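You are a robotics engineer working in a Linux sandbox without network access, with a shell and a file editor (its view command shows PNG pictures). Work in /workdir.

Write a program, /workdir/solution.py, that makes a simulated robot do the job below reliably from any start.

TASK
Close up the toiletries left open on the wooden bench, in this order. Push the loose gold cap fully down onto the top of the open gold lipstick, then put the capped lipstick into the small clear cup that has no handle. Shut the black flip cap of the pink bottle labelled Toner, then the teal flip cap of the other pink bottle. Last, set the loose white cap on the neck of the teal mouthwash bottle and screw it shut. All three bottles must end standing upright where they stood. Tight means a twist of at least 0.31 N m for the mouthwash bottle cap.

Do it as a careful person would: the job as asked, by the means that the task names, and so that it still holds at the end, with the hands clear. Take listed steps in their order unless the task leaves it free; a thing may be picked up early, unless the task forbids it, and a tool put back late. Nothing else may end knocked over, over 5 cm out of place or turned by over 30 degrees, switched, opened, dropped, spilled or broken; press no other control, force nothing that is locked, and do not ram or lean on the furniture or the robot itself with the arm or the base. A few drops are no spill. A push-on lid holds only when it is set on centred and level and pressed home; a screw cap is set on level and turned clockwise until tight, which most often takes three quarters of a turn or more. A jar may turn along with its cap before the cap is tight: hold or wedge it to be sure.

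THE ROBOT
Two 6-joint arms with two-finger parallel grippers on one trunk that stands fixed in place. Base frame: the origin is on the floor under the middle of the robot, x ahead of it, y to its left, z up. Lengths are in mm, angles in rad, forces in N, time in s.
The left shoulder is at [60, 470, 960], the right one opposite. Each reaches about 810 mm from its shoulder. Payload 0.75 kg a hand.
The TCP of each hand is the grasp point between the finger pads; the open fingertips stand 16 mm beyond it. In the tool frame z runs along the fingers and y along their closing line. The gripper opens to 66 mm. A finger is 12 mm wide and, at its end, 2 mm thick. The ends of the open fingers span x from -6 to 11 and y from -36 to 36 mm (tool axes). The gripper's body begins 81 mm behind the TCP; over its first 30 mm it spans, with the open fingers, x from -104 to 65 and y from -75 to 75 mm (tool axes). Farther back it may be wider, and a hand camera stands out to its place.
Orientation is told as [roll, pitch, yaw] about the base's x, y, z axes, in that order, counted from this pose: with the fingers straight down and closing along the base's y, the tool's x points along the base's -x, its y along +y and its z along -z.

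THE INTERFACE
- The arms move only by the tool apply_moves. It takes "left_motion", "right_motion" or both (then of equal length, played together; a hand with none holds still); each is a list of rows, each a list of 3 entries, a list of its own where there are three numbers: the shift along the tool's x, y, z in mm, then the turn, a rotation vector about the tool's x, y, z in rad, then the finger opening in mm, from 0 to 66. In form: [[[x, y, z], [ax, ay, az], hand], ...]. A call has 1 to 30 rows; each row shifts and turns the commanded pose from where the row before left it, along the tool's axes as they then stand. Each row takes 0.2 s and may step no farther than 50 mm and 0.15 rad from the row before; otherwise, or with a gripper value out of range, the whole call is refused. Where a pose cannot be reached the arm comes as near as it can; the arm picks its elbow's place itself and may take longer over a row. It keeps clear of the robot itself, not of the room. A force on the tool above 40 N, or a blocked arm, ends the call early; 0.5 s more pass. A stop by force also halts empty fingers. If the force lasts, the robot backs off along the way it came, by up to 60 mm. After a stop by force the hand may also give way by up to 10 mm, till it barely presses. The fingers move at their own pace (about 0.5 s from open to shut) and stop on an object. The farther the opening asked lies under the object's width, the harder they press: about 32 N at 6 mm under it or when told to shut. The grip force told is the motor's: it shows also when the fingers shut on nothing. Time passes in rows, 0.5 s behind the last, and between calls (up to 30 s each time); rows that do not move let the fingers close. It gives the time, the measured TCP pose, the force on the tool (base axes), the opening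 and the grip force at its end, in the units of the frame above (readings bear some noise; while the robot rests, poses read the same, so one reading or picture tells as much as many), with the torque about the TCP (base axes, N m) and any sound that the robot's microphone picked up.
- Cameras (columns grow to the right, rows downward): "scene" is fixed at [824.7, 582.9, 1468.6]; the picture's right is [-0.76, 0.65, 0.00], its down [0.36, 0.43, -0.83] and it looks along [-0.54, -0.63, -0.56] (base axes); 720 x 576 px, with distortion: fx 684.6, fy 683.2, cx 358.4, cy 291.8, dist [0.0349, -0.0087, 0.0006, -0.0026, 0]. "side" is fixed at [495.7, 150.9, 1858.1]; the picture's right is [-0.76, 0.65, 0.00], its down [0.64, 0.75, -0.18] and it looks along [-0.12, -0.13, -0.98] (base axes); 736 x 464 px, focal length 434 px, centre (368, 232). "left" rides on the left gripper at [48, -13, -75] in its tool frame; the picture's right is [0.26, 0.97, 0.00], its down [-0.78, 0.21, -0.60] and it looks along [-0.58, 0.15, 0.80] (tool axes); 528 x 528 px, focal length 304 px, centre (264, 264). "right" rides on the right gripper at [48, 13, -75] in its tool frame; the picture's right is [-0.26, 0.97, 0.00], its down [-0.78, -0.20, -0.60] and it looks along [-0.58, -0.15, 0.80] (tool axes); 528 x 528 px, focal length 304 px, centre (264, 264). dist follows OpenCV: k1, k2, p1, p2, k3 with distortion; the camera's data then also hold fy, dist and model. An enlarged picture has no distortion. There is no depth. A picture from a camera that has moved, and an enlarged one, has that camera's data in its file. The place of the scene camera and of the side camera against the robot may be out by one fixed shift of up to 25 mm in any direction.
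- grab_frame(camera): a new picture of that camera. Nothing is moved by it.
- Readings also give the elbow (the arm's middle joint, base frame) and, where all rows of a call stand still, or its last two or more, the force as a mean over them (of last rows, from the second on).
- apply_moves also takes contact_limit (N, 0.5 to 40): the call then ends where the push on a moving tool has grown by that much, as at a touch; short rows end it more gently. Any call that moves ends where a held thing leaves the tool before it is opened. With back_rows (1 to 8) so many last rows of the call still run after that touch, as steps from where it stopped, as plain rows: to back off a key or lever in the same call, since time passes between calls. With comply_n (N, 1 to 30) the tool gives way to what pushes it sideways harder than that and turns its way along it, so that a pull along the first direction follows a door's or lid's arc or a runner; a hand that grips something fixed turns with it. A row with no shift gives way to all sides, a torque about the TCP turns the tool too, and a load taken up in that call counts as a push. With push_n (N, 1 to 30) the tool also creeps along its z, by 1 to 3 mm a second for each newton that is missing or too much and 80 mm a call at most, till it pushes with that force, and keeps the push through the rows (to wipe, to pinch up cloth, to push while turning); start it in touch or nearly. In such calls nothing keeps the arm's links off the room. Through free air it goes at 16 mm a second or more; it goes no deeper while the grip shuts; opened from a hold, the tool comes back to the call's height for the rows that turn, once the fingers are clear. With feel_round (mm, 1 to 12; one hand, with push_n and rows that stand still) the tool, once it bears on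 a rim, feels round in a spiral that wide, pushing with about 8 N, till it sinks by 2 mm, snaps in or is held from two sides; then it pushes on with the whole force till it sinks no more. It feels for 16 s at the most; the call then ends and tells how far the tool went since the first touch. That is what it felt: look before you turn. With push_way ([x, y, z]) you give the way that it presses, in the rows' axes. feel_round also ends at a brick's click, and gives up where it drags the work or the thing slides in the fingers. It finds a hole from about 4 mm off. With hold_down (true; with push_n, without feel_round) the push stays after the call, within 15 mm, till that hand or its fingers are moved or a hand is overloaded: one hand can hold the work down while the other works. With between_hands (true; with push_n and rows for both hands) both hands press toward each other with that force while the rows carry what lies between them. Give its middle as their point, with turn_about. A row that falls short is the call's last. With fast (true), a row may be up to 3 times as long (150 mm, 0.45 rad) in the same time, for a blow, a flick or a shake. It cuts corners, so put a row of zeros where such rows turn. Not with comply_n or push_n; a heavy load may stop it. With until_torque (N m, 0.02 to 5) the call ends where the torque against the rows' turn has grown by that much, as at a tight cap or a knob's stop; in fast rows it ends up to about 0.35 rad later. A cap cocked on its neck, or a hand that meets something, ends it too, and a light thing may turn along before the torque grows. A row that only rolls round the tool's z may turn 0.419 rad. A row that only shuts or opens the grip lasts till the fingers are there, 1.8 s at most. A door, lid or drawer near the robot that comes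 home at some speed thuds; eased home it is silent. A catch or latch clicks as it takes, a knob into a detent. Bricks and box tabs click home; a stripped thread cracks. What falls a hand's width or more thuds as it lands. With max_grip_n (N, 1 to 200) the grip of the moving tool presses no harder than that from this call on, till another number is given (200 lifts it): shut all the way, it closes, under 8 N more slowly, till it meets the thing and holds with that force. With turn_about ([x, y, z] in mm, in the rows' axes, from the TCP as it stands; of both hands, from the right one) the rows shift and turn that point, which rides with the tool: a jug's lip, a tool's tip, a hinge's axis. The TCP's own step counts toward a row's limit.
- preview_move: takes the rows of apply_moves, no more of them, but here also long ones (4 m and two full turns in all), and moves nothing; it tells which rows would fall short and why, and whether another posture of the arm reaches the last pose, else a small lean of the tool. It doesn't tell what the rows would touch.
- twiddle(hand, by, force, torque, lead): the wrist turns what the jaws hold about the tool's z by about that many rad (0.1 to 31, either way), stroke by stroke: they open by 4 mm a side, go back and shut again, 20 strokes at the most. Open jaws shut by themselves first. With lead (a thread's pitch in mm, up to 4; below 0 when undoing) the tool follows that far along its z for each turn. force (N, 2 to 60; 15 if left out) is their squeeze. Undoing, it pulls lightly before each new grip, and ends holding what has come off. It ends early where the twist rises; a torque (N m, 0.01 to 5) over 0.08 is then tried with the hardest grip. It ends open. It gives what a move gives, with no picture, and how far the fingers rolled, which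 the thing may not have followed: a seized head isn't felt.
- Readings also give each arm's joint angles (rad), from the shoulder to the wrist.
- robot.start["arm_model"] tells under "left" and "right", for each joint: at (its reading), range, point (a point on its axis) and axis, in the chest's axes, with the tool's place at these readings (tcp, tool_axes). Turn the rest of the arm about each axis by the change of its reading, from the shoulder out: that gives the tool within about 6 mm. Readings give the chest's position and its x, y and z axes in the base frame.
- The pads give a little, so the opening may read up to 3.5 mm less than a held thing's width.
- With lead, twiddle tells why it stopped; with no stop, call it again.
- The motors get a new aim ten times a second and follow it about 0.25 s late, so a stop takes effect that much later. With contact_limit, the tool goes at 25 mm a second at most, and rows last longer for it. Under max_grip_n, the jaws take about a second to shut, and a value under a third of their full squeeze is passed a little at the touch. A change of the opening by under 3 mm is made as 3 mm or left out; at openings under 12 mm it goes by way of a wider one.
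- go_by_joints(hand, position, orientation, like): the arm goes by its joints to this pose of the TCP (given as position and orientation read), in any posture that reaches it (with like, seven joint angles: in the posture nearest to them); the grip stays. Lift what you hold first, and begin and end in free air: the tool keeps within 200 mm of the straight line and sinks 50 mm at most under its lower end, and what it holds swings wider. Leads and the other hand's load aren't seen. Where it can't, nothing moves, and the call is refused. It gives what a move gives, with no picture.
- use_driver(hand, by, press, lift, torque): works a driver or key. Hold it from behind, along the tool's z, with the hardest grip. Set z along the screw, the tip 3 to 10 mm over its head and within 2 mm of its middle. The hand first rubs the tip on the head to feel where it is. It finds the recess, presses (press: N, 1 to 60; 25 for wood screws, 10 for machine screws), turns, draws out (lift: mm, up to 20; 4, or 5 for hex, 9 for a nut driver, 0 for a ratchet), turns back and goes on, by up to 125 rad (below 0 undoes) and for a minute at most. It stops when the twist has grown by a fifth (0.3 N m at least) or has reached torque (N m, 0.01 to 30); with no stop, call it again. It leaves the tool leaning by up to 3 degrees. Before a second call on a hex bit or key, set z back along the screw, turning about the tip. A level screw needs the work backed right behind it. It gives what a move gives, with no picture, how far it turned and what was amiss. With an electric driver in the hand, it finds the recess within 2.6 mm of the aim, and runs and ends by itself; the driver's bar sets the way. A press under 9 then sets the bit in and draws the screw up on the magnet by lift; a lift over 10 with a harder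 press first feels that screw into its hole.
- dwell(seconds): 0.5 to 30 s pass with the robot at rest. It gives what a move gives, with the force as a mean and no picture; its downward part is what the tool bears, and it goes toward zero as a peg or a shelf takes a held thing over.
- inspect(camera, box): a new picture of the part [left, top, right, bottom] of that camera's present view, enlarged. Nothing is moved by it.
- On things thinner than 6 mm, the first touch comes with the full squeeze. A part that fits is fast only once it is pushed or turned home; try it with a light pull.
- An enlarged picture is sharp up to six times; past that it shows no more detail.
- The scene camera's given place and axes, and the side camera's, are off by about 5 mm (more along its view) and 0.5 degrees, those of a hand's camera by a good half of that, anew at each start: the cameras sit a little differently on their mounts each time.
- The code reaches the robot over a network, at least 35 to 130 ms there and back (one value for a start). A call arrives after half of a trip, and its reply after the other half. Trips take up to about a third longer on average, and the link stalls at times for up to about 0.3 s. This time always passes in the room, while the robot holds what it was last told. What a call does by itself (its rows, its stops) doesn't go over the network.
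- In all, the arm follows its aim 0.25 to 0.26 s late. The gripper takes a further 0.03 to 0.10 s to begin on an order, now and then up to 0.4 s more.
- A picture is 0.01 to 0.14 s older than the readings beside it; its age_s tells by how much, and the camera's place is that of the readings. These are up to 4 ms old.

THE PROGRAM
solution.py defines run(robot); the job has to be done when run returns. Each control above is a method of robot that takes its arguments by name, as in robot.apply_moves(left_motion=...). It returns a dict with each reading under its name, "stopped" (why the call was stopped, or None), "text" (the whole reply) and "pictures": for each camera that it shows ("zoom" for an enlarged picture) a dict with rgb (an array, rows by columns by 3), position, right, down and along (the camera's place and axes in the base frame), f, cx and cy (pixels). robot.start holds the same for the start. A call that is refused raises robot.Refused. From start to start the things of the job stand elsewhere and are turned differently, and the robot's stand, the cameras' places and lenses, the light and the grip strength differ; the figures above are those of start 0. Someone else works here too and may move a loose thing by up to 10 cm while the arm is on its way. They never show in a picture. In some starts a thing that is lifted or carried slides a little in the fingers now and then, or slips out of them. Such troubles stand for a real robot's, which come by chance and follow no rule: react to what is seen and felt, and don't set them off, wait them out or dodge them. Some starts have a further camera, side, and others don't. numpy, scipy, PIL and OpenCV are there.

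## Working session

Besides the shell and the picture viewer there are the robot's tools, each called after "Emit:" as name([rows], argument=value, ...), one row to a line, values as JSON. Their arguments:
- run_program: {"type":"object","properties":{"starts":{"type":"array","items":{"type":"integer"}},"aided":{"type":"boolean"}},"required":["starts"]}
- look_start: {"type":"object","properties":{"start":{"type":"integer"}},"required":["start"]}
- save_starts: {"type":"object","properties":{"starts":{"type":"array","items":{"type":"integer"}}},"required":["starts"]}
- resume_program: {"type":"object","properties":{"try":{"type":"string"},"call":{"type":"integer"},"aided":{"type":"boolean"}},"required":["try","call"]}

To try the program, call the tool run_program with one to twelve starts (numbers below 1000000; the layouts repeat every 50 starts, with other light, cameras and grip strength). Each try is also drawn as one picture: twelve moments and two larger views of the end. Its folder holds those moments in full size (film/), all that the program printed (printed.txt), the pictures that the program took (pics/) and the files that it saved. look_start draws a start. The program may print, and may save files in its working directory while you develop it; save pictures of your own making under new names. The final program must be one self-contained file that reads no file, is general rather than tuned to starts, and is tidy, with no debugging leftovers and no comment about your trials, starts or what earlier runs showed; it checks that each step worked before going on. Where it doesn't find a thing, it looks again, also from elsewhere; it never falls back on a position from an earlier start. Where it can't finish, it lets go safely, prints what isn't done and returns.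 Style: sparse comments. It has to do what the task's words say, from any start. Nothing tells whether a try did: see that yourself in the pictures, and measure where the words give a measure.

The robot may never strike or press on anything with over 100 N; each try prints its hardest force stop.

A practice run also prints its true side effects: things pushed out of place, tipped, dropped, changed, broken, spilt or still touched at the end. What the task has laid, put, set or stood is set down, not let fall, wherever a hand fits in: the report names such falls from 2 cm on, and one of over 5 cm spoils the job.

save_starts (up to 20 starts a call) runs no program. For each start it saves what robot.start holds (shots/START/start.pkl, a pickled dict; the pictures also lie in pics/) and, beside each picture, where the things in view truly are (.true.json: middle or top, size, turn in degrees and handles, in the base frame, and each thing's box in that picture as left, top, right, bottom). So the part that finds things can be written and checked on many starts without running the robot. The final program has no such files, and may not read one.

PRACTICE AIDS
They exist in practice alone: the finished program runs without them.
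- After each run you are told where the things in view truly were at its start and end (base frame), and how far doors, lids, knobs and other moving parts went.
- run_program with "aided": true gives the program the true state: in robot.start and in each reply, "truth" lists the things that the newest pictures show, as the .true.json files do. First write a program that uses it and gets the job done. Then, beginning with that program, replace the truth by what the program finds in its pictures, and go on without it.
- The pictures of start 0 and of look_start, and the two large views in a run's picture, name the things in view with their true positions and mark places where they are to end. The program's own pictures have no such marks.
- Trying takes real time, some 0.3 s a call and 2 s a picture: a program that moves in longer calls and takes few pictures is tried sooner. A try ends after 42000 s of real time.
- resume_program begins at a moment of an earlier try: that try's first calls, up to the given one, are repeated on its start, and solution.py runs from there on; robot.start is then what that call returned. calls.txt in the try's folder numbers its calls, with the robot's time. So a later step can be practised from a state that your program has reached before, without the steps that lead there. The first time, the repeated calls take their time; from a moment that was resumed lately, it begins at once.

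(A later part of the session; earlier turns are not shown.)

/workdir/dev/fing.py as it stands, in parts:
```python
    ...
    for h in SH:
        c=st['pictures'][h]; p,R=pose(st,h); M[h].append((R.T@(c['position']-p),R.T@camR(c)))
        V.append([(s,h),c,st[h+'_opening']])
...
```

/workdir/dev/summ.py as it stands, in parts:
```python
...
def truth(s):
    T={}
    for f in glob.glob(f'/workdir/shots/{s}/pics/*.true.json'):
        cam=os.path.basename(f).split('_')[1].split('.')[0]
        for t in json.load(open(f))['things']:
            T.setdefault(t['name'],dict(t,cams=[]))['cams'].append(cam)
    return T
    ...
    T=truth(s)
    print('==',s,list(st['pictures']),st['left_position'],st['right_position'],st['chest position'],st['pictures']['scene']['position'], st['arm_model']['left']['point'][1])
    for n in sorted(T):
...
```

```bash
cd /workdir/dev; mkdir -p parts; cat > parts/a_base.py <<'E'
"""Close up the toiletries: cap the lipstick and put it in the cup, shut two flip caps, screw on the mouthwash cap.

Lengths are in mm, angles in rad. "World" is the base frame as calibrated from the bench's wood grain.
"""
import cv2
import numpy as np
from scipy.spatial.distance import cdist
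from scipy.spatial.transform import Rotation

UP = np.array([0.0, 0.0, 1.0])
SIDES = ("left", "right")
DEG = np.pi / 180


class Trouble(Exception):
    """A step that did not work."""


# ---------------------------------------------------------------- geometry

def unit(v):
    return v / np.maximum(np.linalg.norm(v, axis=-1, keepdims=True), 1e-9)


def norm(v):
    return float(np.linalg.norm(v))


def rot(vector):
    return cv2.Rodrigues(np.asarray(vector, float))[0]


def rotvec(R):
    return Rotation.from_matrix(R).as_rotvec()


def rot_y(a):
    c, s = np.cos(a), np.sin(a)
    return np.array([[c, 0, s], [0, 1, 0], [-s, 0, c]])


def rot_z(a):
    c, s = np.cos(a), np.sin(a)
    return np.array([[c, -s, 0], [s, c, 0], [0, 0, 1]])


def flat(angle):
    return np.array([np.cos(angle), np.sin(angle), 0.0])


def bearing(v):
    return float(np.arctan2(v[1], v[0]))


def angle_between(a, b):
    return float(np.arccos(np.clip(unit(a) @ unit(b), -1, 1)))


def turn_onto(a, b):
    return rot(unit(np.cross(a, b)) * angle_between(a, b))


def attitude(heading, lean, roll=0.0):
    """Tool axes with the fingers leaning from straight down toward the heading."""
    return rot_z(heading) @ rot_y(np.pi - lean) @ rot_z(roll)


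def jacobian(f, x, steps):
    base = f(x)
    return base, np.stack([(f(x + d) - base) / s for d, s in zip(np.diag(steps), steps)], -1)


def grid(*axes):
    return np.stack(np.meshgrid(*axes, indexing="ij"), -1).reshape(-1, len(axes))


# ---------------------------------------------------------------- the arm's build

UPPER_ARM, CRANK, FOREARM, HAND = np.hypot(60, 300), np.arctan2(60, 300), 300.0, 199.7
JOINT_LOW = np.array([-2.0, -1.0, 0.52, -2.8, -1.7, -2.8])
JOINT_HIGH = np.array([2.0, 1.15, 2.8, 2.8, 2.12, 2.8])
OPEN = 66.0
PINCH = np.array([3.0, 0.0, 11.0])
CAMERA_AT = {"left": np.array([48.25, -12.72, -74.72]), "right": np.array([48.24, 12.72, -75.52])}
CAMERA_AXES = {side: Rotation.from_matrix(np.array([[0.256 * s, 0.9667, 0], [-0.7758, 0.2055 * s, -0.5966],
                                                    [-0.5767, 0.1527 * s, 0.8025]]).T).as_matrix()
               for side, s in zip(SIDES, (1, -1))}


def forward(q):
    """TCP, tool axes, elbow and wrist, from the shoulder."""
    waist = rot_z(q[0])
    elbow = waist @ rot_y(q[1] + CRANK)[:, 2] * UPPER_ARM
    R = waist @ rot_y(q[1] + q[2])
    wrist = elbow + R[:, 2] * FOREARM
    R = R @ rot_z(q[3]) @ rot_y(q[4]) @ rot_z(q[5])
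    return wrist + R[:, 2] * HAND, R, elbow, wrist


def inverse(p, R, near):
    wrist = p - R[:, 2] * HAND
    d = norm(wrist)
    if not 100 < d < UPPER_ARM + FOREARM - 0.1:
        return None
    pitch = (np.arctan2(norm(wrist[:2]), wrist[2]) - CRANK
             - np.arccos((UPPER_ARM ** 2 + d * d - FOREARM ** 2) / (2 * UPPER_ARM * d)))
    bend = CRANK + np.arccos((d * d - UPPER_ARM ** 2 - FOREARM ** 2) / (2 * UPPER_ARM * FOREARM))
    M = (rot_z(bearing(wrist)) @ rot_y(pitch + bend)).T @ R
    both = [np.array([bearing(wrist), pitch, bend, np.arctan2(s * M[1, 2], s * M[0, 2]),
                      s * np.arccos(np.clip(M[2, 2], -1, 1)), np.arctan2(s * M[2, 1], -s * M[2, 0])]) for s in (1, -1)]
    return min(both, key=lambda q: abs(q[3] - near[3]))


def loft(*sections, spacing=9.0):
    """Points on a solid given by rectangular sections (z, x0, x1, y0, y1)."""
    points = []
    for a, b in zip(sections, sections[1:]):
        for z, x0, x1, y0, y1 in np.linspace(a, b, int(abs(a[0] - b[0]) / spacing) + 2):
            xs, ys = (np.linspace(u, v, int((v - u) / spacing) + 2) for u, v in ((x0, x1), (y0, y1)))
            points += [grid(xs, [y0, y1], [z]), grid([x0, x1], ys, [z])]
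    return np.unique(np.vstack(points).round(1), axis=0)


FINGER = loft((16, -2, 9, 0, 2.5), (-20, -14, 17, 3, 17), (-36, -21, 21, 5, 25), (-52, -27, 28, 6, 27),
              (-71, -19, 19, 7, 27), spacing=7)
PALM = np.vstack([loft((-71, -19, 19, -76, 76), (-100, -20, 31, -76, 76), spacing=13),
                  loft((-84, -40, -20, -16, 16), (-133, -62, 14, -16, 16), spacing=13),
                  loft((-92, -104, -95, -24, 24), (-114, -115, -60, -24, 24), (-137, -78, -68, -24, 24), spacing=13),
                  loft((-66, 40, 65, -27, 27), (-92, 30, 65, -27, 27), spacing=13),
                  loft((-140, -24, 24, -29, 29), (-220, -28, 28, -29, 29), spacing=18)])


def fingers(opening):
    one = FINGER + [0, opening / 2, 0]
    return np.vstack([one, one * [1, -1, 1]])


def finger_edges(opening):
    """Points on the fingers' outline as the hand camera sees it, their tangents and the side that is dark."""
    points, tangents, dark = [], [], []
    for s in (1, -1):
        for a, b, count, sign in (((8.3, 2.3, 15.3), (15.5, 16.7, -19.2), 10, 1),
                                  ((-1.3, -0.1, 15.3), (-13.4, 3.2, -19.2), 10, -1),
                                  ((8.3, -0.1, 15.3), (-1.3, -0.1, 15.3), 4, -1)):
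            a, b = ((np.array(v) + [0, opening / 2, 0]) * [1, s, 1] for v in (a, b))
            points.append(a + np.linspace(0.15, 0.85, count)[:, None] * (b - a))
            tangents += [unit(b - a)] * count
            dark += [sign * s] * count
    return np.vstack(points), np.array(tangents), np.array(dark)


# ---------------------------------------------------------------- pictures

def blur(image, sigma):
    return cv2.GaussianBlur(np.asarray(image, np.float32), (0, 0), sigma)


def sample(image, uv, interpolation=cv2.INTER_LINEAR):
    """Image values at the pixel positions uv, an array of rows by columns by 2."""
    return cv2.remap(image, np.asarray(uv, np.float32), None, interpolation, borderMode=cv2.BORDER_REPLICATE)


def told_pose(picture):
    axes = np.array([picture["right"], picture["down"], picture["along"]], float).T
    return np.array(picture["position"], float), Rotation.from_matrix(axes).as_matrix()


class View:
    """A picture with the pose of its camera."""

    def __init__(self, picture, p, R, camera=None):
        self.picture, self.rgb, self.p, self.R, self.camera = picture, picture["rgb"], p, R, camera
        self.f = picture["f"]
        self.K = np.array([[self.f, 0, picture["cx"] - 0.5], [0, picture.get("fy", self.f), picture["cy"] - 0.5],
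                           [0, 0, 1]])
        self.size = np.array(self.rgb.shape[1::-1])
        self.hidden = np.zeros(self.rgb.shape[:2], np.float32)
        self.tones = None

    def project(self, points):
        d = (points - self.p) @ self.R
        depth = np.maximum(d[..., 2], 1e-3)
        x, y = d[..., 0] / depth, d[..., 1] / depth
        if self.picture.get("dist") is not None:
            k1, k2, p1, p2, k3 = self.picture["dist"]
            r2 = np.minimum(x * x + y * y, 2.0)
            s = 1 + r2 * (k1 + r2 * (k2 + r2 * k3))
            x, y = x * s + 2 * p1 * x * y + p2 * (r2 + 2 * x * x), y * s + p1 * (r2 + 2 * y * y) + 2 * p2 * x * y
        return np.clip(np.stack([x * self.K[0, 0] + self.K[0, 2], y * self.K[1, 1] + self.K[1, 2]], -1), -2e4, 2e4)

    def within(self, uv, margin=2):
        return ((uv >= margin) & (uv <= self.size - 1 - margin)).all(-1)

    def normals(self, points, tangents):
        uv = self.project(points)
        return uv, unit(self.project(points + 0.1 * tangents) - uv)[:, ::-1] * [1, -1]


def plane_to_rays(p, R, height):
    return R.T @ np.array([[1, 0, -p[0]], [0, 1, -p[1]], [0, 0, height - p[2]]])


def mapped(H, points):
    out = np.c_[points, np.ones(len(points))] @ H.T
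    return out[:, :2] / out[:, 2:]


def peaks(strength, offsets):
    """Position and height of each row's highest peak."""
    i = strength[:, 1:-1].argmax(1) + 1
    before, top, after = (strength[np.arange(len(i)), i + k] for k in (-1, 0, 1))
    shift = np.clip(0.5 * (before - after) / np.minimum(before - 2 * top + after, -1e-6), -1, 1)
    return offsets[i] + shift * (offsets[1] - offsets[0]), top


def fit_mount(side, pictures, opening):
    """The hand camera's pose in the tool frame, from the outline of the fingers."""
    at, axes = CAMERA_AT[side], CAMERA_AXES[side]
    grey = np.mean([picture["rgb"].mean(2) for picture in pictures], 0)
    points, tangents, dark = finger_edges(opening)

    def view(x):
        return View(pictures[0], at + axes @ x[:3], axes @ rot(x[3:]))

    told = view(np.zeros(6))
    outward = told.normals(points, tangents)[1] * dark[:, None]
    shifts = grid(np.arange(-7, 7.1, 0.7), np.arange(-7, 7.1, 0.7), np.arange(-16, 16.1, 2))
    uv = told.project(points - (shifts @ axes.T)[:, None])
    level = np.log(blur(grey, 1.5) + 15)
    contrast = np.clip(sample(level, uv + 2 * outward) - sample(level, uv - 2 * outward), -0.8, 0.8).mean(1)
    x = np.r_[shifts[contrast.argmax()], 0, 0, 0]
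    spread = np.array([3, 3, 6, 0.25 * DEG, 0.25 * DEG, 0.25 * DEG])
    for reach in (5, 4, 3, 2, 2):
        offsets = np.arange(-reach, reach + 0.1, 0.5)
        uv, J = jacobian(lambda v: view(v).project(points), x, spread * 1e-3)
        profile = sample(blur(grey, 0.7), uv[:, None] + outward[:, None] * offsets[:, None], cv2.INTER_CUBIC)
        miss, strength = peaks(np.gradient(profile, axis=1), offsets)
        J = np.einsum("ni,nij->nj", outward, J)
        weight = (strength > 3) * 25 / (1 + (4 * miss / reach) ** 2)
        x = x + np.linalg.solve(J.T * weight @ J + np.diag(spread ** -2), J.T @ (weight * miss) - x / spread ** 2)
    if np.mean((abs(miss) < 0.6) & (strength > 3)) < 0.7:
        raise Trouble(f"the {side} hand's camera does not show its fingers clearly")
    return view(x).p, view(x).R


# ---------------------------------------------------------------- calibration from the wood grain

def wood_mask(rgb):
    level = np.log(blur(rgb, 1) + 1)
    tones = np.dstack([level[..., 0] - level[..., 1], level[..., 1] - level[..., 2], level[..., 1]])
    warm = (tones > [0.04, 0.08, 4.1]).all(2)
    if warm.sum() < 100:
        return warm
    warm &= tones[..., 2] >= np.percentile(tones[warm][:, 2], 70) - 0.4
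    like = (abs(tones - np.median(tones[warm], 0)) < [0.1, 0.17, 0.4]).all(2) & (level[..., 1] < np.log(254))
    return cv2.erode(like.astype(np.uint8), np.ones((5, 5), np.uint8)) > 0


def grain(rgb, mask, fine):
    level, weight = np.log(rgb[..., 1:].mean(2, dtype=np.float32) + 5), mask.astype(np.float32)

    def mean(image, sigma):
        return blur(image * weight, sigma) / (blur(weight, sigma) + 1e-4)

    detail = (mean(level, fine) - mean(level, 4 * fine)) * weight
    return detail / np.sqrt(mean(detail ** 2, 12) + 1e-5)


def warp_basis(uv):
    u, v = uv.T
    one, zero = np.ones(len(u)), np.zeros(len(u))
    return np.stack([np.c_[one, u, v, zero, zero, zero, u * u, u * v], np.c_[zero, zero, zero, one, u, v, u * v, v * v]], 1)


class BenchMap:
    """The scene camera's pictures laid out on the bench, 1 mm a pixel."""
    ORIGIN, SIZE = (220, -620), (600, 1280)

    def __init__(self, zooms, height):
        p, R = told_pose(zooms[0])
        self.to_rays = plane_to_rays(p, R, height) @ [[1, 0, self.ORIGIN[0]], [0, 1, self.ORIGIN[1]], [0, 0, 1]]
        self.rgb = np.zeros(self.SIZE[::-1] + (3,), np.uint8)
        for zoom in zooms:
            tile = self.lay_out(cv2.GaussianBlur(zoom["rgb"], (0, 0), 0.8), View(zoom, p, R).K @ self.to_rays)
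            self.rgb = np.maximum(self.rgb, tile)
        self.mask = wood_mask(self.rgb)
        self.grain = {fine: grain(self.rgb, self.mask, fine) for fine in (1, 2)}

    def lay_out(self, rgb, H):
        out = cv2.warpPerspective(rgb, H, self.SIZE, flags=cv2.INTER_LINEAR | cv2.WARP_INVERSE_MAP)
        out[H[2, 0] * np.arange(self.SIZE[0]) + H[2, 1] * np.arange(self.SIZE[1])[:, None] + H[2, 2] < 20] = 0
        return out

    def search(self, rgb, H):
        """Improve a homography from the map to a picture that may be several centimetres out."""
        laid = self.lay_out(rgb, H)
        mask = wood_mask(laid)
        detail, pairs = grain(laid, mask, 1), []
        for i in range(0, self.SIZE[1] - 72, 24):
            for j in range(0, self.SIZE[0] - 48, 24):
                if mask[i:i + 72, j:j + 48].mean() > 0.6:
                    patch, i0, j0 = detail[i:i + 72, j:j + 48], max(i - 75, 0), max(j - 75, 0)
                    score = cv2.matchTemplate(self.grain[1][i0:i + 147, j0:j + 123], patch, cv2.TM_CCORR)
                    _, best, _, (dj, di) = cv2.minMaxLoc(score)
                    if best > 0.3 * (patch ** 2).sum():
                        pairs.append((j0 + dj + 24, i0 + di + 36, j + 24, i + 36))
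        if len(pairs) < 12:
            return H
        squash, pairs = np.diag([1, 0.4, 1]), np.array(pairs) * [1, 0.4, 1, 0.4]
        change = cv2.findHomography(pairs[:, :2], pairs[:, 2:], cv2.RANSAC, 2.0, maxIters=5000)[0]
        return H if change is None else H @ np.linalg.inv(squash) @ change @ squash

    def match(self, rgb, H, scales):
        """Four map points, their places in the picture and the covariance of that, or None."""
        corners = np.array([[-1, -1], [1, -1], [1, 1], [-1, 1.0]])
        from_corners = np.linalg.inv(warp_basis(corners).reshape(8, 8))
        for fine in scales:
            for _ in range(7):
                laid = self.lay_out(rgb, H)
                mask = wood_mask(laid) & self.mask
                if mask.sum() < 4000:
                    return None
                x, y, w, h = cv2.boundingRect(mask.astype(np.uint8))
                box = np.s_[y:y + h, x:x + w]
                seen, known = grain(laid[box], mask[box], fine), self.grain[fine][box]
                rows, columns = (2 * k for k in np.nonzero(mask[box][::2, ::2]))
                at = np.c_[columns + x, rows + y]
                middle, half = at.mean(0), at.std(0) * 0.8 + 1
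                slope = np.stack(np.gradient((seen + known) / 2)[::-1], -1)[rows, columns]
                J = np.einsum("ni,nij->nj", slope, warp_basis((at - middle) / half)) @ from_corners
                miss = (known - seen)[rows, columns]
                agreement = blur(seen * known, 10)[rows, columns]
                weight = np.clip(agreement - 0.15, 0.02, 1) / (1 + miss ** 2)
                information = J.T * weight @ J
                step = 1.3 * np.linalg.solve(information + np.eye(8), J.T @ (weight * miss)).reshape(4, 2)
                anchors = middle + corners * half
                H = H @ cv2.getPerspectiveTransform(np.float32(anchors), np.float32(anchors + step))
                if abs(step).max() < 0.06:
                    break
        if np.corrcoef(seen[rows, columns], known[rows, columns])[0, 1] < 0.35:
            return None
        return anchors, mapped(H, anchors), np.linalg.inv(information / 12 + np.eye(8) / 25) + 0.01 * np.eye(8)


class Calibration:
    """Where the scene camera, the bench and the hands truly are, as against the readings."""
    # scene camera's shift and turn, bench height; for each arm joint offsets, sag, shoulder shift, camera's turn
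    SPREAD = np.r_[[14] * 3, [0.5 * DEG] * 3, 30,
                   np.tile(np.r_[np.r_[1, 1, 1.2, 3, 3, 3, 0.4, 0.4, 0.4] * DEG, [1.5] * 3, [0.2 * DEG] * 3], 2)]
    PLAY = np.r_[np.r_[0.05, 0.08, 0.08, 0.1, 0.1, 0.1] * DEG, [0.35] * 3]
    BENCH_GUESS = 850.0

    def __init__(self, start):
        self.x = np.zeros(len(self.SPREAD))
        self.scene_told = told_pose(start["pictures"]["scene"])
        self.shoulder = {side: np.array(start["chest position"]) + start["arm_model"][side]["point"][1] for side in SIDES}
        self.mount = {side: (CAMERA_AT[side], CAMERA_AXES[side]) for side in SIDES}
        self.play = {side: np.zeros(9) for side in SIDES}
        self.sightings = []
        self.map = None

    @property
    def bench(self):
        return self.BENCH_GUESS + self.x[6]

    def scene_pose(self, x=None):
        x = self.x if x is None else x
        return self.scene_told[0] + x[:3], rot(x[3:6]) @ self.scene_told[1]

    def errors(self, side, q, x=None, play=None):
        """Joint errors, the shoulder's place and the hand camera's turn."""
        own = (self.x if x is None else x)[7:].reshape(2, -1)[SIDES.index(side)]
        play = self.play[side] if play is None else play
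        upper, fore, hand = np.sin([q[1] + CRANK, q[1] + q[2], q[1] + q[2] + q[4] * np.cos(q[3])])
        sag = np.array([0, own[6] * (upper + 0.8 * fore + 0.3 * hand - 1.2), own[7] * (fore + 0.5 * hand - 1), 0,
                        own[8] * hand * np.cos(q[3]), 0])
        return own[:6] + sag + play[:6], self.shoulder[side] + own[9:12] + play[6:], own[12:]

    def body(self, side, q, x=None, play=None):
        offsets, shoulder, _ = self.errors(side, q, x, play)
        p, R, elbow, wrist = forward(q + offsets)
        return p + shoulder, R, elbow + shoulder, wrist + shoulder

    def joints(self, side, p, R, near):
        """The readings at which the tool truly has this pose, or None."""
        true = inverse(p - self.errors(side, near)[1], R, near)
        if true is None:
            return None
        return true - self.errors(side, true - self.errors(side, true)[0])[0]

    def camera_on_tool(self, side, x=None):
        turn = rot(self.errors(side, np.zeros(6), x)[2])
        return PINCH + turn @ (self.mount[side][0] - PINCH), turn @ self.mount[side][1]

    def camera_pose(self, side, q, x=None, play=None):
        p, R = self.body(side, q, x, play)[:2]
        at, axes = self.camera_on_tool(side, x)
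        return p + R @ at, R @ axes

    def misfit(self, sighting, x, play):
        side, q, hand_rays, scene_rays, _ = sighting
        height = self.BENCH_GUESS + x[6]
        hits = [mapped(np.linalg.inv(plane_to_rays(*pose, height)), rays)
                for pose, rays in ((self.camera_pose(side, q, x, play), hand_rays), (self.scene_pose(x), scene_rays))]
        return (hits[0] - hits[1]).ravel()

    def weigh(self, sighting):
        """A sighting's misfit, its inverse covariance with the joints' play in it, and the play that explains it."""
        miss, J = jacobian(lambda play: self.misfit(sighting, self.x, play), np.zeros(9), self.PLAY * 0.1)
        weight = np.linalg.inv(sighting[4] + J * self.PLAY ** 2 @ J.T)
        return miss, weight, -self.PLAY ** 2 * (J.T @ weight @ miss)

    def solve(self, rounds):
        for _ in range(rounds):
            information, pull = np.diag(self.SPREAD ** -2), -self.x / self.SPREAD ** 2
            for sighting in self.sightings:
                miss, weight, _ = self.weigh(sighting)
                J = jacobian(lambda x: self.misfit(sighting, x, np.zeros(9)), self.x, self.SPREAD * 1e-3)[1]
                weight = weight / np.sqrt(1 + miss @ weight @ miss / 25)
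                information, pull = information + J.T @ weight @ J, pull - J.T @ weight @ miss
            self.x = self.x + np.linalg.solve(information, pull)

    def count(self, side):
        return sum(sighting[0] == side for sighting in self.sightings)

    def sight(self, side, q, picture):
        """Take in one picture of a hand camera; tells whether its grain was recognised."""
        new = self.count(side) < 3
        view = View(picture, *self.camera_pose(side, q))
        H = (view.K @ plane_to_rays(view.p, view.R, self.bench)
             @ np.linalg.inv(plane_to_rays(*self.scene_pose(), self.bench)) @ self.map.to_rays)
        close = view.f / (view.p[2] - self.bench) * 0.4
        rgb = cv2.GaussianBlur(view.rgb, (0, 0), close) if close > 0.5 else view.rgb
        found = self.map.match(rgb, self.map.search(rgb, H) if new else H, (2, 1))
        if found is None:
            return False
        anchors, pixels, covariance = found
        sighting = (side, q, mapped(np.linalg.inv(view.K), pixels), mapped(self.map.to_rays, anchors), covariance)
        before = self.x
        self.sightings.append(sighting)
        self.solve(6 if new else 2)
        miss, weight, play = self.weigh(sighting)
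        if miss @ weight @ miss > 120:
            self.x = before
            self.sightings.pop()
            return False
        self.play[side] = play
        return True
E
cat > parts/c_arm.py <<'E'


# ---------------------------------------------------------------- moving

class Arm:
    """One arm, moved in world coordinates with its joints' friction made up for."""
    SLACK = np.array([1.0, 1.0, 1.2, 4.0, 4.0, 5.0]) * 1e-3

    def __init__(self, cell, side):
        self.cell, self.side, self.calibration = cell, side, cell.calibration
        self.shoulder = self.calibration.shoulder[side]
        self.grip, self.load = OPEN, np.zeros((0, 3))
        self.drag = np.zeros((2, 6))
        self.read(cell.robot.start)
        self.aim = self.q.copy()

    def read(self, reply):
        key = self.side + "_"
        near = np.array(reply[key + "joint angles"])[[0, 1, 3, 4, 5, 6]] * ([-1, 1, 1, -1, 1, -1] if self.side == "left" else 1)
        R = Rotation.from_euler("xyz", reply[key + "orientation"]).as_matrix() * [-1, 1, -1]
        q = inverse(reply[key + "position"] - self.shoulder, R, near)
        self.q = near if q is None or abs(q - near).max() > 0.05 else q
        self.opening = reply[key + "opening"]
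        self.force = np.array(reply.get(key + "mean force", reply[key + "contact_force"]))
        self.moment = np.array(reply[key + "moment"])

    @property
    def pose(self):
        return self.calibration.body(self.side, self.q)[:2]

    def point(self, on_tool):
        p, R = self.pose
        return p + R @ on_tool

    def heading(self, point):
        return bearing(point - self.shoulder)

    def solve(self, p, R, near=None):
        """Joint readings for a pose that is comfortably in reach, or None."""
        q = self.calibration.joints(self.side, p, R, np.zeros(6) if near is None else near)
        return q if q is not None and (q > JOINT_LOW).all() and (q < JOINT_HIGH).all() else None

    def shape(self, q, opening=None, load=None):
        """The arm as points with radii."""
        p, R, elbow, wrist = self.calibration.body(self.side, q)
        hand = np.vstack([fingers(self.grip if opening is None else opening), PALM, self.load if load is None else load])
        links = np.vstack([np.linspace(wrist, elbow, 9)[1:], np.linspace(elbow, self.shoulder, 5)[1:]])
        return np.vstack([p + hand @ R.T, links]), np.r_[np.zeros(len(hand)), 50, 55, 55, 50, [42] * 8]

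    def lag(self, q):
        """Reading less aim, for joints that rise and for joints that fall."""
        reach = norm(forward(q)[0][:2])
        return np.array([[-3, 2, -1, -3, -4, -4], [3, 12 + 0.05 * reach, 11, 3, 4, 4]]) * 1e-3 + self.drag

    def rows(self, aims, pace):
        rows, (p, R) = [], forward(self.aim)[:2]
        for start, end in zip([self.aim] + aims, aims):
            probe = [forward(q)[:2] for q in np.linspace(start, end, 5)]
            need = max(max(norm(b[0] - a[0]), 300 * norm(rotvec(a[1].T @ b[1]))) for a, b in zip(probe, probe[1:]))
            for q in np.linspace(start, end, int(4 * need / pace) + 2)[1:]:
                p_next, R_next = forward(q)[:2]
                rows.append([(R.T @ (p_next - p)).tolist(), rotvec(R.T @ R_next).tolist(), self.grip])
                p, R = p_next, R_next
        return rows

    def still(self, count):
        return [[[0.0] * 3, [0.0] * 3, self.grip]] * count

    def send(self, rows, **options):
        """Play rows; gives the reason where they were stopped."""
        for i in range(0, len(rows), 30):
            reply = self.cell.take(self.cell.robot.apply_moves(**{self.side + "_motion": rows[i:i + 30]}, **options))
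            if reply["stopped"]:
                return reply["stopped"]
        return None

    def follow(self, path, pace=38.0, learn=True):
        """Pass through these joint readings."""
        self.drag = np.array([np.minimum, np.maximum][0](self.drag, 1))
        band = self.lag(self.q)
        lag = self.q - self.aim
        if learn:
            self.drag += np.clip([np.minimum(lag - band[0], 0), np.maximum(lag - band[1], 0)], -0.012, 0.012)
        aims, aim, passed, way, start = [], self.aim, self.q, np.zeros(6), self.q
        for q in path:
            moves = abs(q - passed) > self.SLACK
            turns = moves & (np.sign(q - passed) != way)
            way = np.where(moves, np.sign(q - passed), way)
            if turns.any() and len(path) > 1:
                aim = np.where(turns, passed - np.where(way > 0, *self.lag(passed)), aim)
                aims.append(aim)
            aim = np.where(moves, q - np.where(way > 0, *self.lag(q)), aim)
            aims.append(aim)
            passed = np.where(moves, q, passed)
        stopped = self.send(self.rows(aims, pace) + self.still(1))
        self.aim = aim
        if stopped:
            self.lose_aim()
            raise Trouble(f"the {self.side} arm was stopped: {stopped}")
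        if learn:
            moved = (self.q - start) * way > 0.003
            surprise = np.clip(self.q - self.aim - self.lag(self.q), -0.01, 0.01)
            self.drag += 0.5 * surprise * np.array([moved & (way > 0), moved & (way < 0)])

    def lose_aim(self):
        self.aim = self.q - self.lag(self.q).mean(0)

    def straight(self, p, R, step=12.0, start=None):
        """Joint readings along a straight line to a pose."""
        q = self.q if start is None else start
        p0, R0 = self.calibration.body(self.side, q)[:2]
        turn, path = rotvec(R0.T @ R), []
        for t in np.linspace(0, 1, int(max(norm(p - p0), 200 * norm(turn)) / step) + 2)[1:]:
            q = self.calibration.joints(self.side, p0 + t * (p - p0), R0 @ rot(t * turn), q)
            if q is None:
                raise Trouble(f"the {self.side} arm cannot reach there")
            path.append(q)
        return path

    def glide(self, p, R, pace=14.0):
        self.follow(self.straight(p, R), pace)

    def settle(self, target, R, on_tool=PINCH, tolerance=0.8, tries=6, rise=1.5):
        """Bring a point of the tool onto the target; gives what is left of the miss."""
        for attempt in range(tries + 1):
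            miss = target - self.point(on_tool)
            level = norm(rotvec(self.pose[1].T @ R)) < 0.8 * DEG
            if attempt == tries or (norm(miss[:2]) < tolerance and abs(miss[2]) < rise and level):
                return miss
            q = self.calibration.joints(self.side, target - R @ on_tool, R, self.q)
            if q is None:
                raise Trouble(f"the {self.side} arm cannot reach there")
            # Wrist joints stick over small steps, so the big joints take up what they leave.
            q[3:] = np.where(abs(q - self.q)[3:] < 0.009, self.q[3:], q[3:])

            def place(big):
                p, axes = self.calibration.body(self.side, np.r_[big, q[3:]])[:2]
                return p + axes @ on_tool

            at, J = jacobian(place, q[:3], np.full(3, 1e-4))
            q[:3] += np.linalg.solve(J, target - at)
            self.follow([q])

    def route(self, goal, margin):
        """A path of joint readings to the goal that keeps clear of everything, or None."""
        ends = self.q, goal
        least = [min(margin, self.cell.clearance(self, q) - 1) for q in ends]

        def free(corners):
            path = [q for a, b in zip(corners, corners[1:]) for q in np.linspace(a, b, int(abs(b - a).max() / 0.04) + 2)[1:]]
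            for q in path[::4] + path:
                need = min([margin] + [gap + 60 * abs(q - end).max() for gap, end in zip(least, ends)])
                if (q < JOINT_LOW - 0.2).any() or (q > JOINT_HIGH + 0.06).any() or self.cell.clearance(self, q) < need:
                    return False
            return True

        lifts = [np.array([0, -a, b, 0, -c, 0]) for a, b, c in grid([0.08, 0.16, 0.3, 0.5], [0, 0.12, 0.3], [0, 0.25])]
        plans = [[]] + [[end + lift] for lift in lifts for end in (*ends, (self.q + goal) / 2)]
        plans += [[self.q + a, goal + b] for a in lifts[::2] + lifts[1::6] for b in lifts[::2] + lifts[1::6]]
        plans += [[self.q + a, np.r_[(self.q + a)[:3], (goal + a)[3:]], goal + a] for a in lifts]
        plans += [[self.q + a, np.r_[(goal + a)[:3], (self.q + a)[3:]], goal + a] for a in lifts]
        plans = [[self.q] + plan + [goal] for plan in plans]
        plans.sort(key=lambda plan: np.linalg.norm(np.diff(plan, axis=0) * [3, 3, 2, 1, 1, 0.5], axis=1).sum())
        return next((plan[1:] for plan in plans if free(plan)), None)

    def travel(self, p, R, pace=38.0, margin=28.0):
        goal = self.solve(p, R)
        if goal is None:
            raise Trouble(f"the {self.side} arm cannot reach there")
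        self.travel_to(goal, pace, margin)

    def travel_to(self, goal, pace=38.0, margin=28.0):
        path = self.route(goal, margin) or self.route(goal, margin / 2)
        if path is None:
            raise Trouble(f"the {self.side} arm has no clear way")
        self.calibration.play[self.side] = np.zeros(9)
        self.drag *= 0.5
        last = ([self.q] + path)[-2]
        ease = goal + (last - goal) * min(0.5, 0.03 / max(abs(last - goal).max(), 1e-6))
        self.follow(path[:-1] + [ease, goal], pace, learn=False)

    def set_grip(self, opening, **options):
        self.grip = float(opening)
        self.send(self.still(2), **options)

    def view(self, picture):
        p, R = told_pose(picture)
        R = R @ CAMERA_AXES[self.side].T
        q = inverse(p - R @ CAMERA_AT[self.side] - self.shoulder, R, self.q)
        if q is not None and abs(q - self.q).max() < 0.05:
            self.q = q
        view = View(picture, *self.calibration.camera_pose(self.side, self.q), self.side)
        p, R = self.pose
        for half in np.split(p + fingers(self.opening) @ R.T, 2):
            ahead = half[(half - view.p) @ view.R[:, 2] > 8]
            cv2.fillConvexPoly(view.hidden, cv2.convexHull(view.project(ahead).astype(np.int32)), 1.0)
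        return view

    def look(self):
        """A picture from the hand, its pose checked against the wood grain."""
        picture = self.cell.robot.grab_frame(camera=self.side)["pictures"][self.side]
        self.view(picture)
        self.calibration.sight(self.side, self.q, picture)
        return self.view(picture)
E
cat > parts/d_cell.py <<'E'


class Cell:
    def __init__(self, robot):
        self.robot = robot
        self.calibration = Calibration(robot.start)
        self.arms = {side: Arm(self, side) for side in SIDES}
        self.posts = np.zeros((0, 4))

    def take(self, reply):
        for arm in self.arms.values():
            arm.read(reply)
        self.reply = reply
        return reply

    def clearance(self, arm, q, opening=None, load=None):
        points, radii = arm.shape(q, opening, load)
        gap = (points[:, 2] - radii).min() - self.calibration.bench
        for x, y, r, top in self.posts:
            out, over = np.hypot(points[:, 0] - x, points[:, 1] - y) - r, points[:, 2] - top - self.calibration.bench
            gap = min(gap, (np.where((out > 0) & (over > 0), np.hypot(out, over), np.maximum(out, over)) - radii).min())
        return gap

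    def park(self, arm):
        p = arm.shoulder * [1, 1, 0] + [250, 0, self.calibration.bench + 290]
        arm.travel(p, attitude(0, 0.25))

    def survey(self):
        cal = self.calibration
        self.posts = np.array([[600, 0, 2000, 190]])
        for arm in self.arms.values():
            self.park(arm)
        h, w = self.robot.start["pictures"]["scene"]["rgb"].shape[:2]
        zooms = [self.robot.inspect(camera="scene", box=[i * w // 3, j * h // 3, (i + 1) * w // 3, (j + 1) * h // 3])["pictures"]["zoom"]
                 for i in range(3) for j in range(3)]
        cal.map = BenchMap(zooms, cal.bench)
        self.survey_views = []
        for arm in self.arms.values():
            s, pictures = np.sign(arm.shoulder[1]), []
            for x, y, z, turn, lean, roll in SURVEY:
                p = np.array([x, s * y, cal.bench + z])
                arm.travel(p, attitude(arm.heading(p) + s * turn, lean, s * roll))
                pictures.append((self.robot.grab_frame(camera=arm.side)["pictures"][arm.side], arm.q))
            cal.mount[arm.side] = fit_mount(arm.side, [picture for picture, _ in pictures], arm.opening)
            self.park(arm)
            parked = arm.q
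            for picture, arm.q in pictures:
                arm.view(picture)
                print(cal.sight(arm.side, arm.q, picture), end=" ")
            arm.q = parked


SURVEY = [(340, 300, 255, 0, 0, 0), (370, 130, 250, 0, 0.1, -0.6), (430, 250, 245, 1.3, 0.3, 1.2), (340, 20, 250, 0, 0.45, 0.3),
          (450, 100, 260, 0, 0.6, -1.9), (420, 330, 250, -1.0, 0.45, 0.2)]
E
cat > build.sh <<'E'
#!/bin/bash
cat /workdir/dev/parts/[a-z]_*.py > /workdir/dev/sol.py
E
chmod +x build.sh; sed -i '/self.drag = np.array(\[np.minimum/d' parts/c_arm.py
cat > rec.py <<'E'
"""dev harness: record replies, replay them, continue live"""
import pickle, cv2, numpy as np, os, traceback, time
class EndOfTape(BaseException): pass
def pack(r):
    r=dict(r)
    r['pictures']={k:dict(v,rgb=cv2.imencode('.png',v['rgb'])[1]) for k,v in r.get('pictures',{}).items()}
    return r
def unpack(r):
    r=dict(r)
    r['pictures']={k:dict(v,rgb=cv2.imdecode(v['rgb'],1)) for k,v in r.get('pictures',{}).items()}
    return r
def load(run):
    out=[]
    with open(f'/workdir/runs/{run}/tape.pkl','rb') as f:
        while True:
            try: out.append(pickle.load(f))
            except EOFError: return out
class Rec:
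    def __init__(s,robot=None,tape=None,upto=None,strict=True):
        s.robot=robot; s.n=0; s.tape=load(tape) if tape else None; s.upto=(len(s.tape)-1 if upto is None else upto) if tape else 0
        s.start=unpack(s.tape[0][2]) if tape else robot.start; s.truth={}; s.strict=strict; s.t=0
        s.Refused=robot.Refused if robot else type('Refused',(Exception,),{})
        s.f=open('tape.pkl','wb') if robot else None
        s.note('start',{},s.start)
    def note(s,name,kw,r):
        for t in r.get('truth',[]) or []: s.truth[t['name']]=t
        s.t=r.get('time_s',s.t)
        if s.f: pickle.dump((name,kw,pack(r)),s.f); s.f.flush()
    def __getattr__(s,name):
        def call(**kw):
            s.n+=1
            if s.n<=s.upto:
                nm,_,r=s.tape[s.n]
                if nm!=name: print('tape mismatch at',s.n,nm,name); raise EndOfTape()
                r=unpack(r)
            elif s.robot is None: raise EndOfTape()
            else: r=getattr(s.robot,name)(**kw)
            s.note(name,kw,r)
            if r.get('stopped'): print(f'   [{s.n}] stopped:',r['stopped'])
            return r
        return call
E
./build.sh
cat > exp1.py <<'E'
from sol import *
import time
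np.set_printoptions(precision=2,suppress=True,linewidth=200)
def posts(T,skip=()):
    P=[]
    for n,t in T.items():
        if n in skip: continue
        if 'size' in t and t['size'][2]>15 and t['size'][0]<100: P.append(t['centre'][:2]+[t['size'][0]/2,t['size'][2]])
        elif n.endswith('lid'): P.append(t['centre'][:2]+[15,t['handles'][0][2]-848])
    return np.array(P)
def report(cell):
    cal=cell.calibration; x=cal.x
    print('\nscene',x[:3],x[3:6]/DEG,'bench',cal.bench)
    for s,a in zip(SIDES,x[7:].reshape(2,-1)): print(s,a[:9]/DEG,a[9:12],a[12:]/DEG,'mount',cal.mount[s][0]-CAMERA_AT[s])
    print('chi2',np.array([(lambda m,w,p:m@w@m)(*cal.weigh(s)) for s in cal.sightings]))
def main(rb):
    t=time.time(); cell=Cell(rb); cell.survey(); report(cell); print('t',time.time()-t,rb.t,rb.n)
    return cell
E
cat > ../solution.py <<'E'
import sys; sys.path.insert(0,'/workdir/dev')
from rec import Rec
import exp1
def run(robot):
    exp1.main(Rec(robot))
E
python3 - <<'E'
from sol import *
import pickle
class Rb: start=pickle.load(open('/workdir/shots/0/start.pkl','rb'))
c=Cell(Rb); c.posts=np.array([[600,0,2000,190]])
for a in c.arms.values():
    s=np.sign(a.shoulder[1])
    for x,y,z,turn,lean,roll in SURVEY:
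        p=np.array([x,s*y,850+z]); q=a.solve(p,attitude(a.heading(p)+s*turn,lean,s*roll)); print(None if q is None else (q.round(2),c.clearance(a,q)))
E
```

```text
(array([-0.55, -0.1 ,  1.53,  0.  ,  1.71,  0.  ]), np.float64(-122.0))
(array([-0.83,  0.31,  1.02,  0.  ,  1.71, -0.6 ]), np.float64(-122.0))
(array([-0.67,  0.21,  1.21,  0.3 ,  1.68, -0.2 ]), np.float64(-122.0))
(array([-1.01,  0.31,  1.09,  0.  ,  1.29,  0.3 ]), np.float64(-122.0))
(array([-0.76,  0.23,  1.22,  0.  ,  1.09, -1.9 ]), np.float64(-122.0))
(array([-0.16, -0.04,  1.55, -0.42,  1.47,  1.42]), np.float64(-122.0))
(array([ 0.55, -0.1 ,  1.53, -0.  ,  1.71, -0.  ]), np.float64(-122.0))
(array([ 0.83,  0.31,  1.02, -0.  ,  1.71,  0.6 ]), np.float64(-122.0))
(array([ 0.67,  0.21,  1.21, -0.3 ,  1.68,  0.2 ]), np.float64(-122.0))
(array([ 1.01,  0.31,  1.09, -0.  ,  1.29, -0.3 ]), np.float64(-122.0))
(array([ 0.76,  0.23,  1.22, -0.  ,  1.09,  1.9 ]), np.float64(-122.0))
(array([ 0.16, -0.04,  1.55,  0.42,  1.47, -1.42]), np.float64(-122.0))
```

```bash
cd /workdir; ls; ls dev dev/parts runs; cat solution.py; cat dev/build.sh; wc -l dev/parts/*
```

```text
dev
pics
runs
shots
solution.py
start0
dev:
__pycache__
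an1.py
an2.py
build.sh
exp1.py
fing.py
fitm.py
grain.py
hview.py
hview2.py
kin.py
lib0.py
mont.py
ortho.py
parts
poses_004_start0.pkl
poses_004_start5.pkl
rec.py
sol.py
summ.py
summ2.py
tile.py

dev/parts:
a_base.py
c_arm.py
d_cell.py

runs:
003_start0
004_start0
004_start5
005_start5
import sys; sys.path.insert(0,'/workdir/dev')
from rec import Rec
import exp1
def run(robot):
    exp1.main(Rec(robot))
#!/bin/bash
cat /workdir/dev/parts/[a-z]_*.py > /workdir/dev/sol.py
  448 dev/parts/a_base.py
  203 dev/parts/c_arm.py
   54 dev/parts/d_cell.py
  705 total
```

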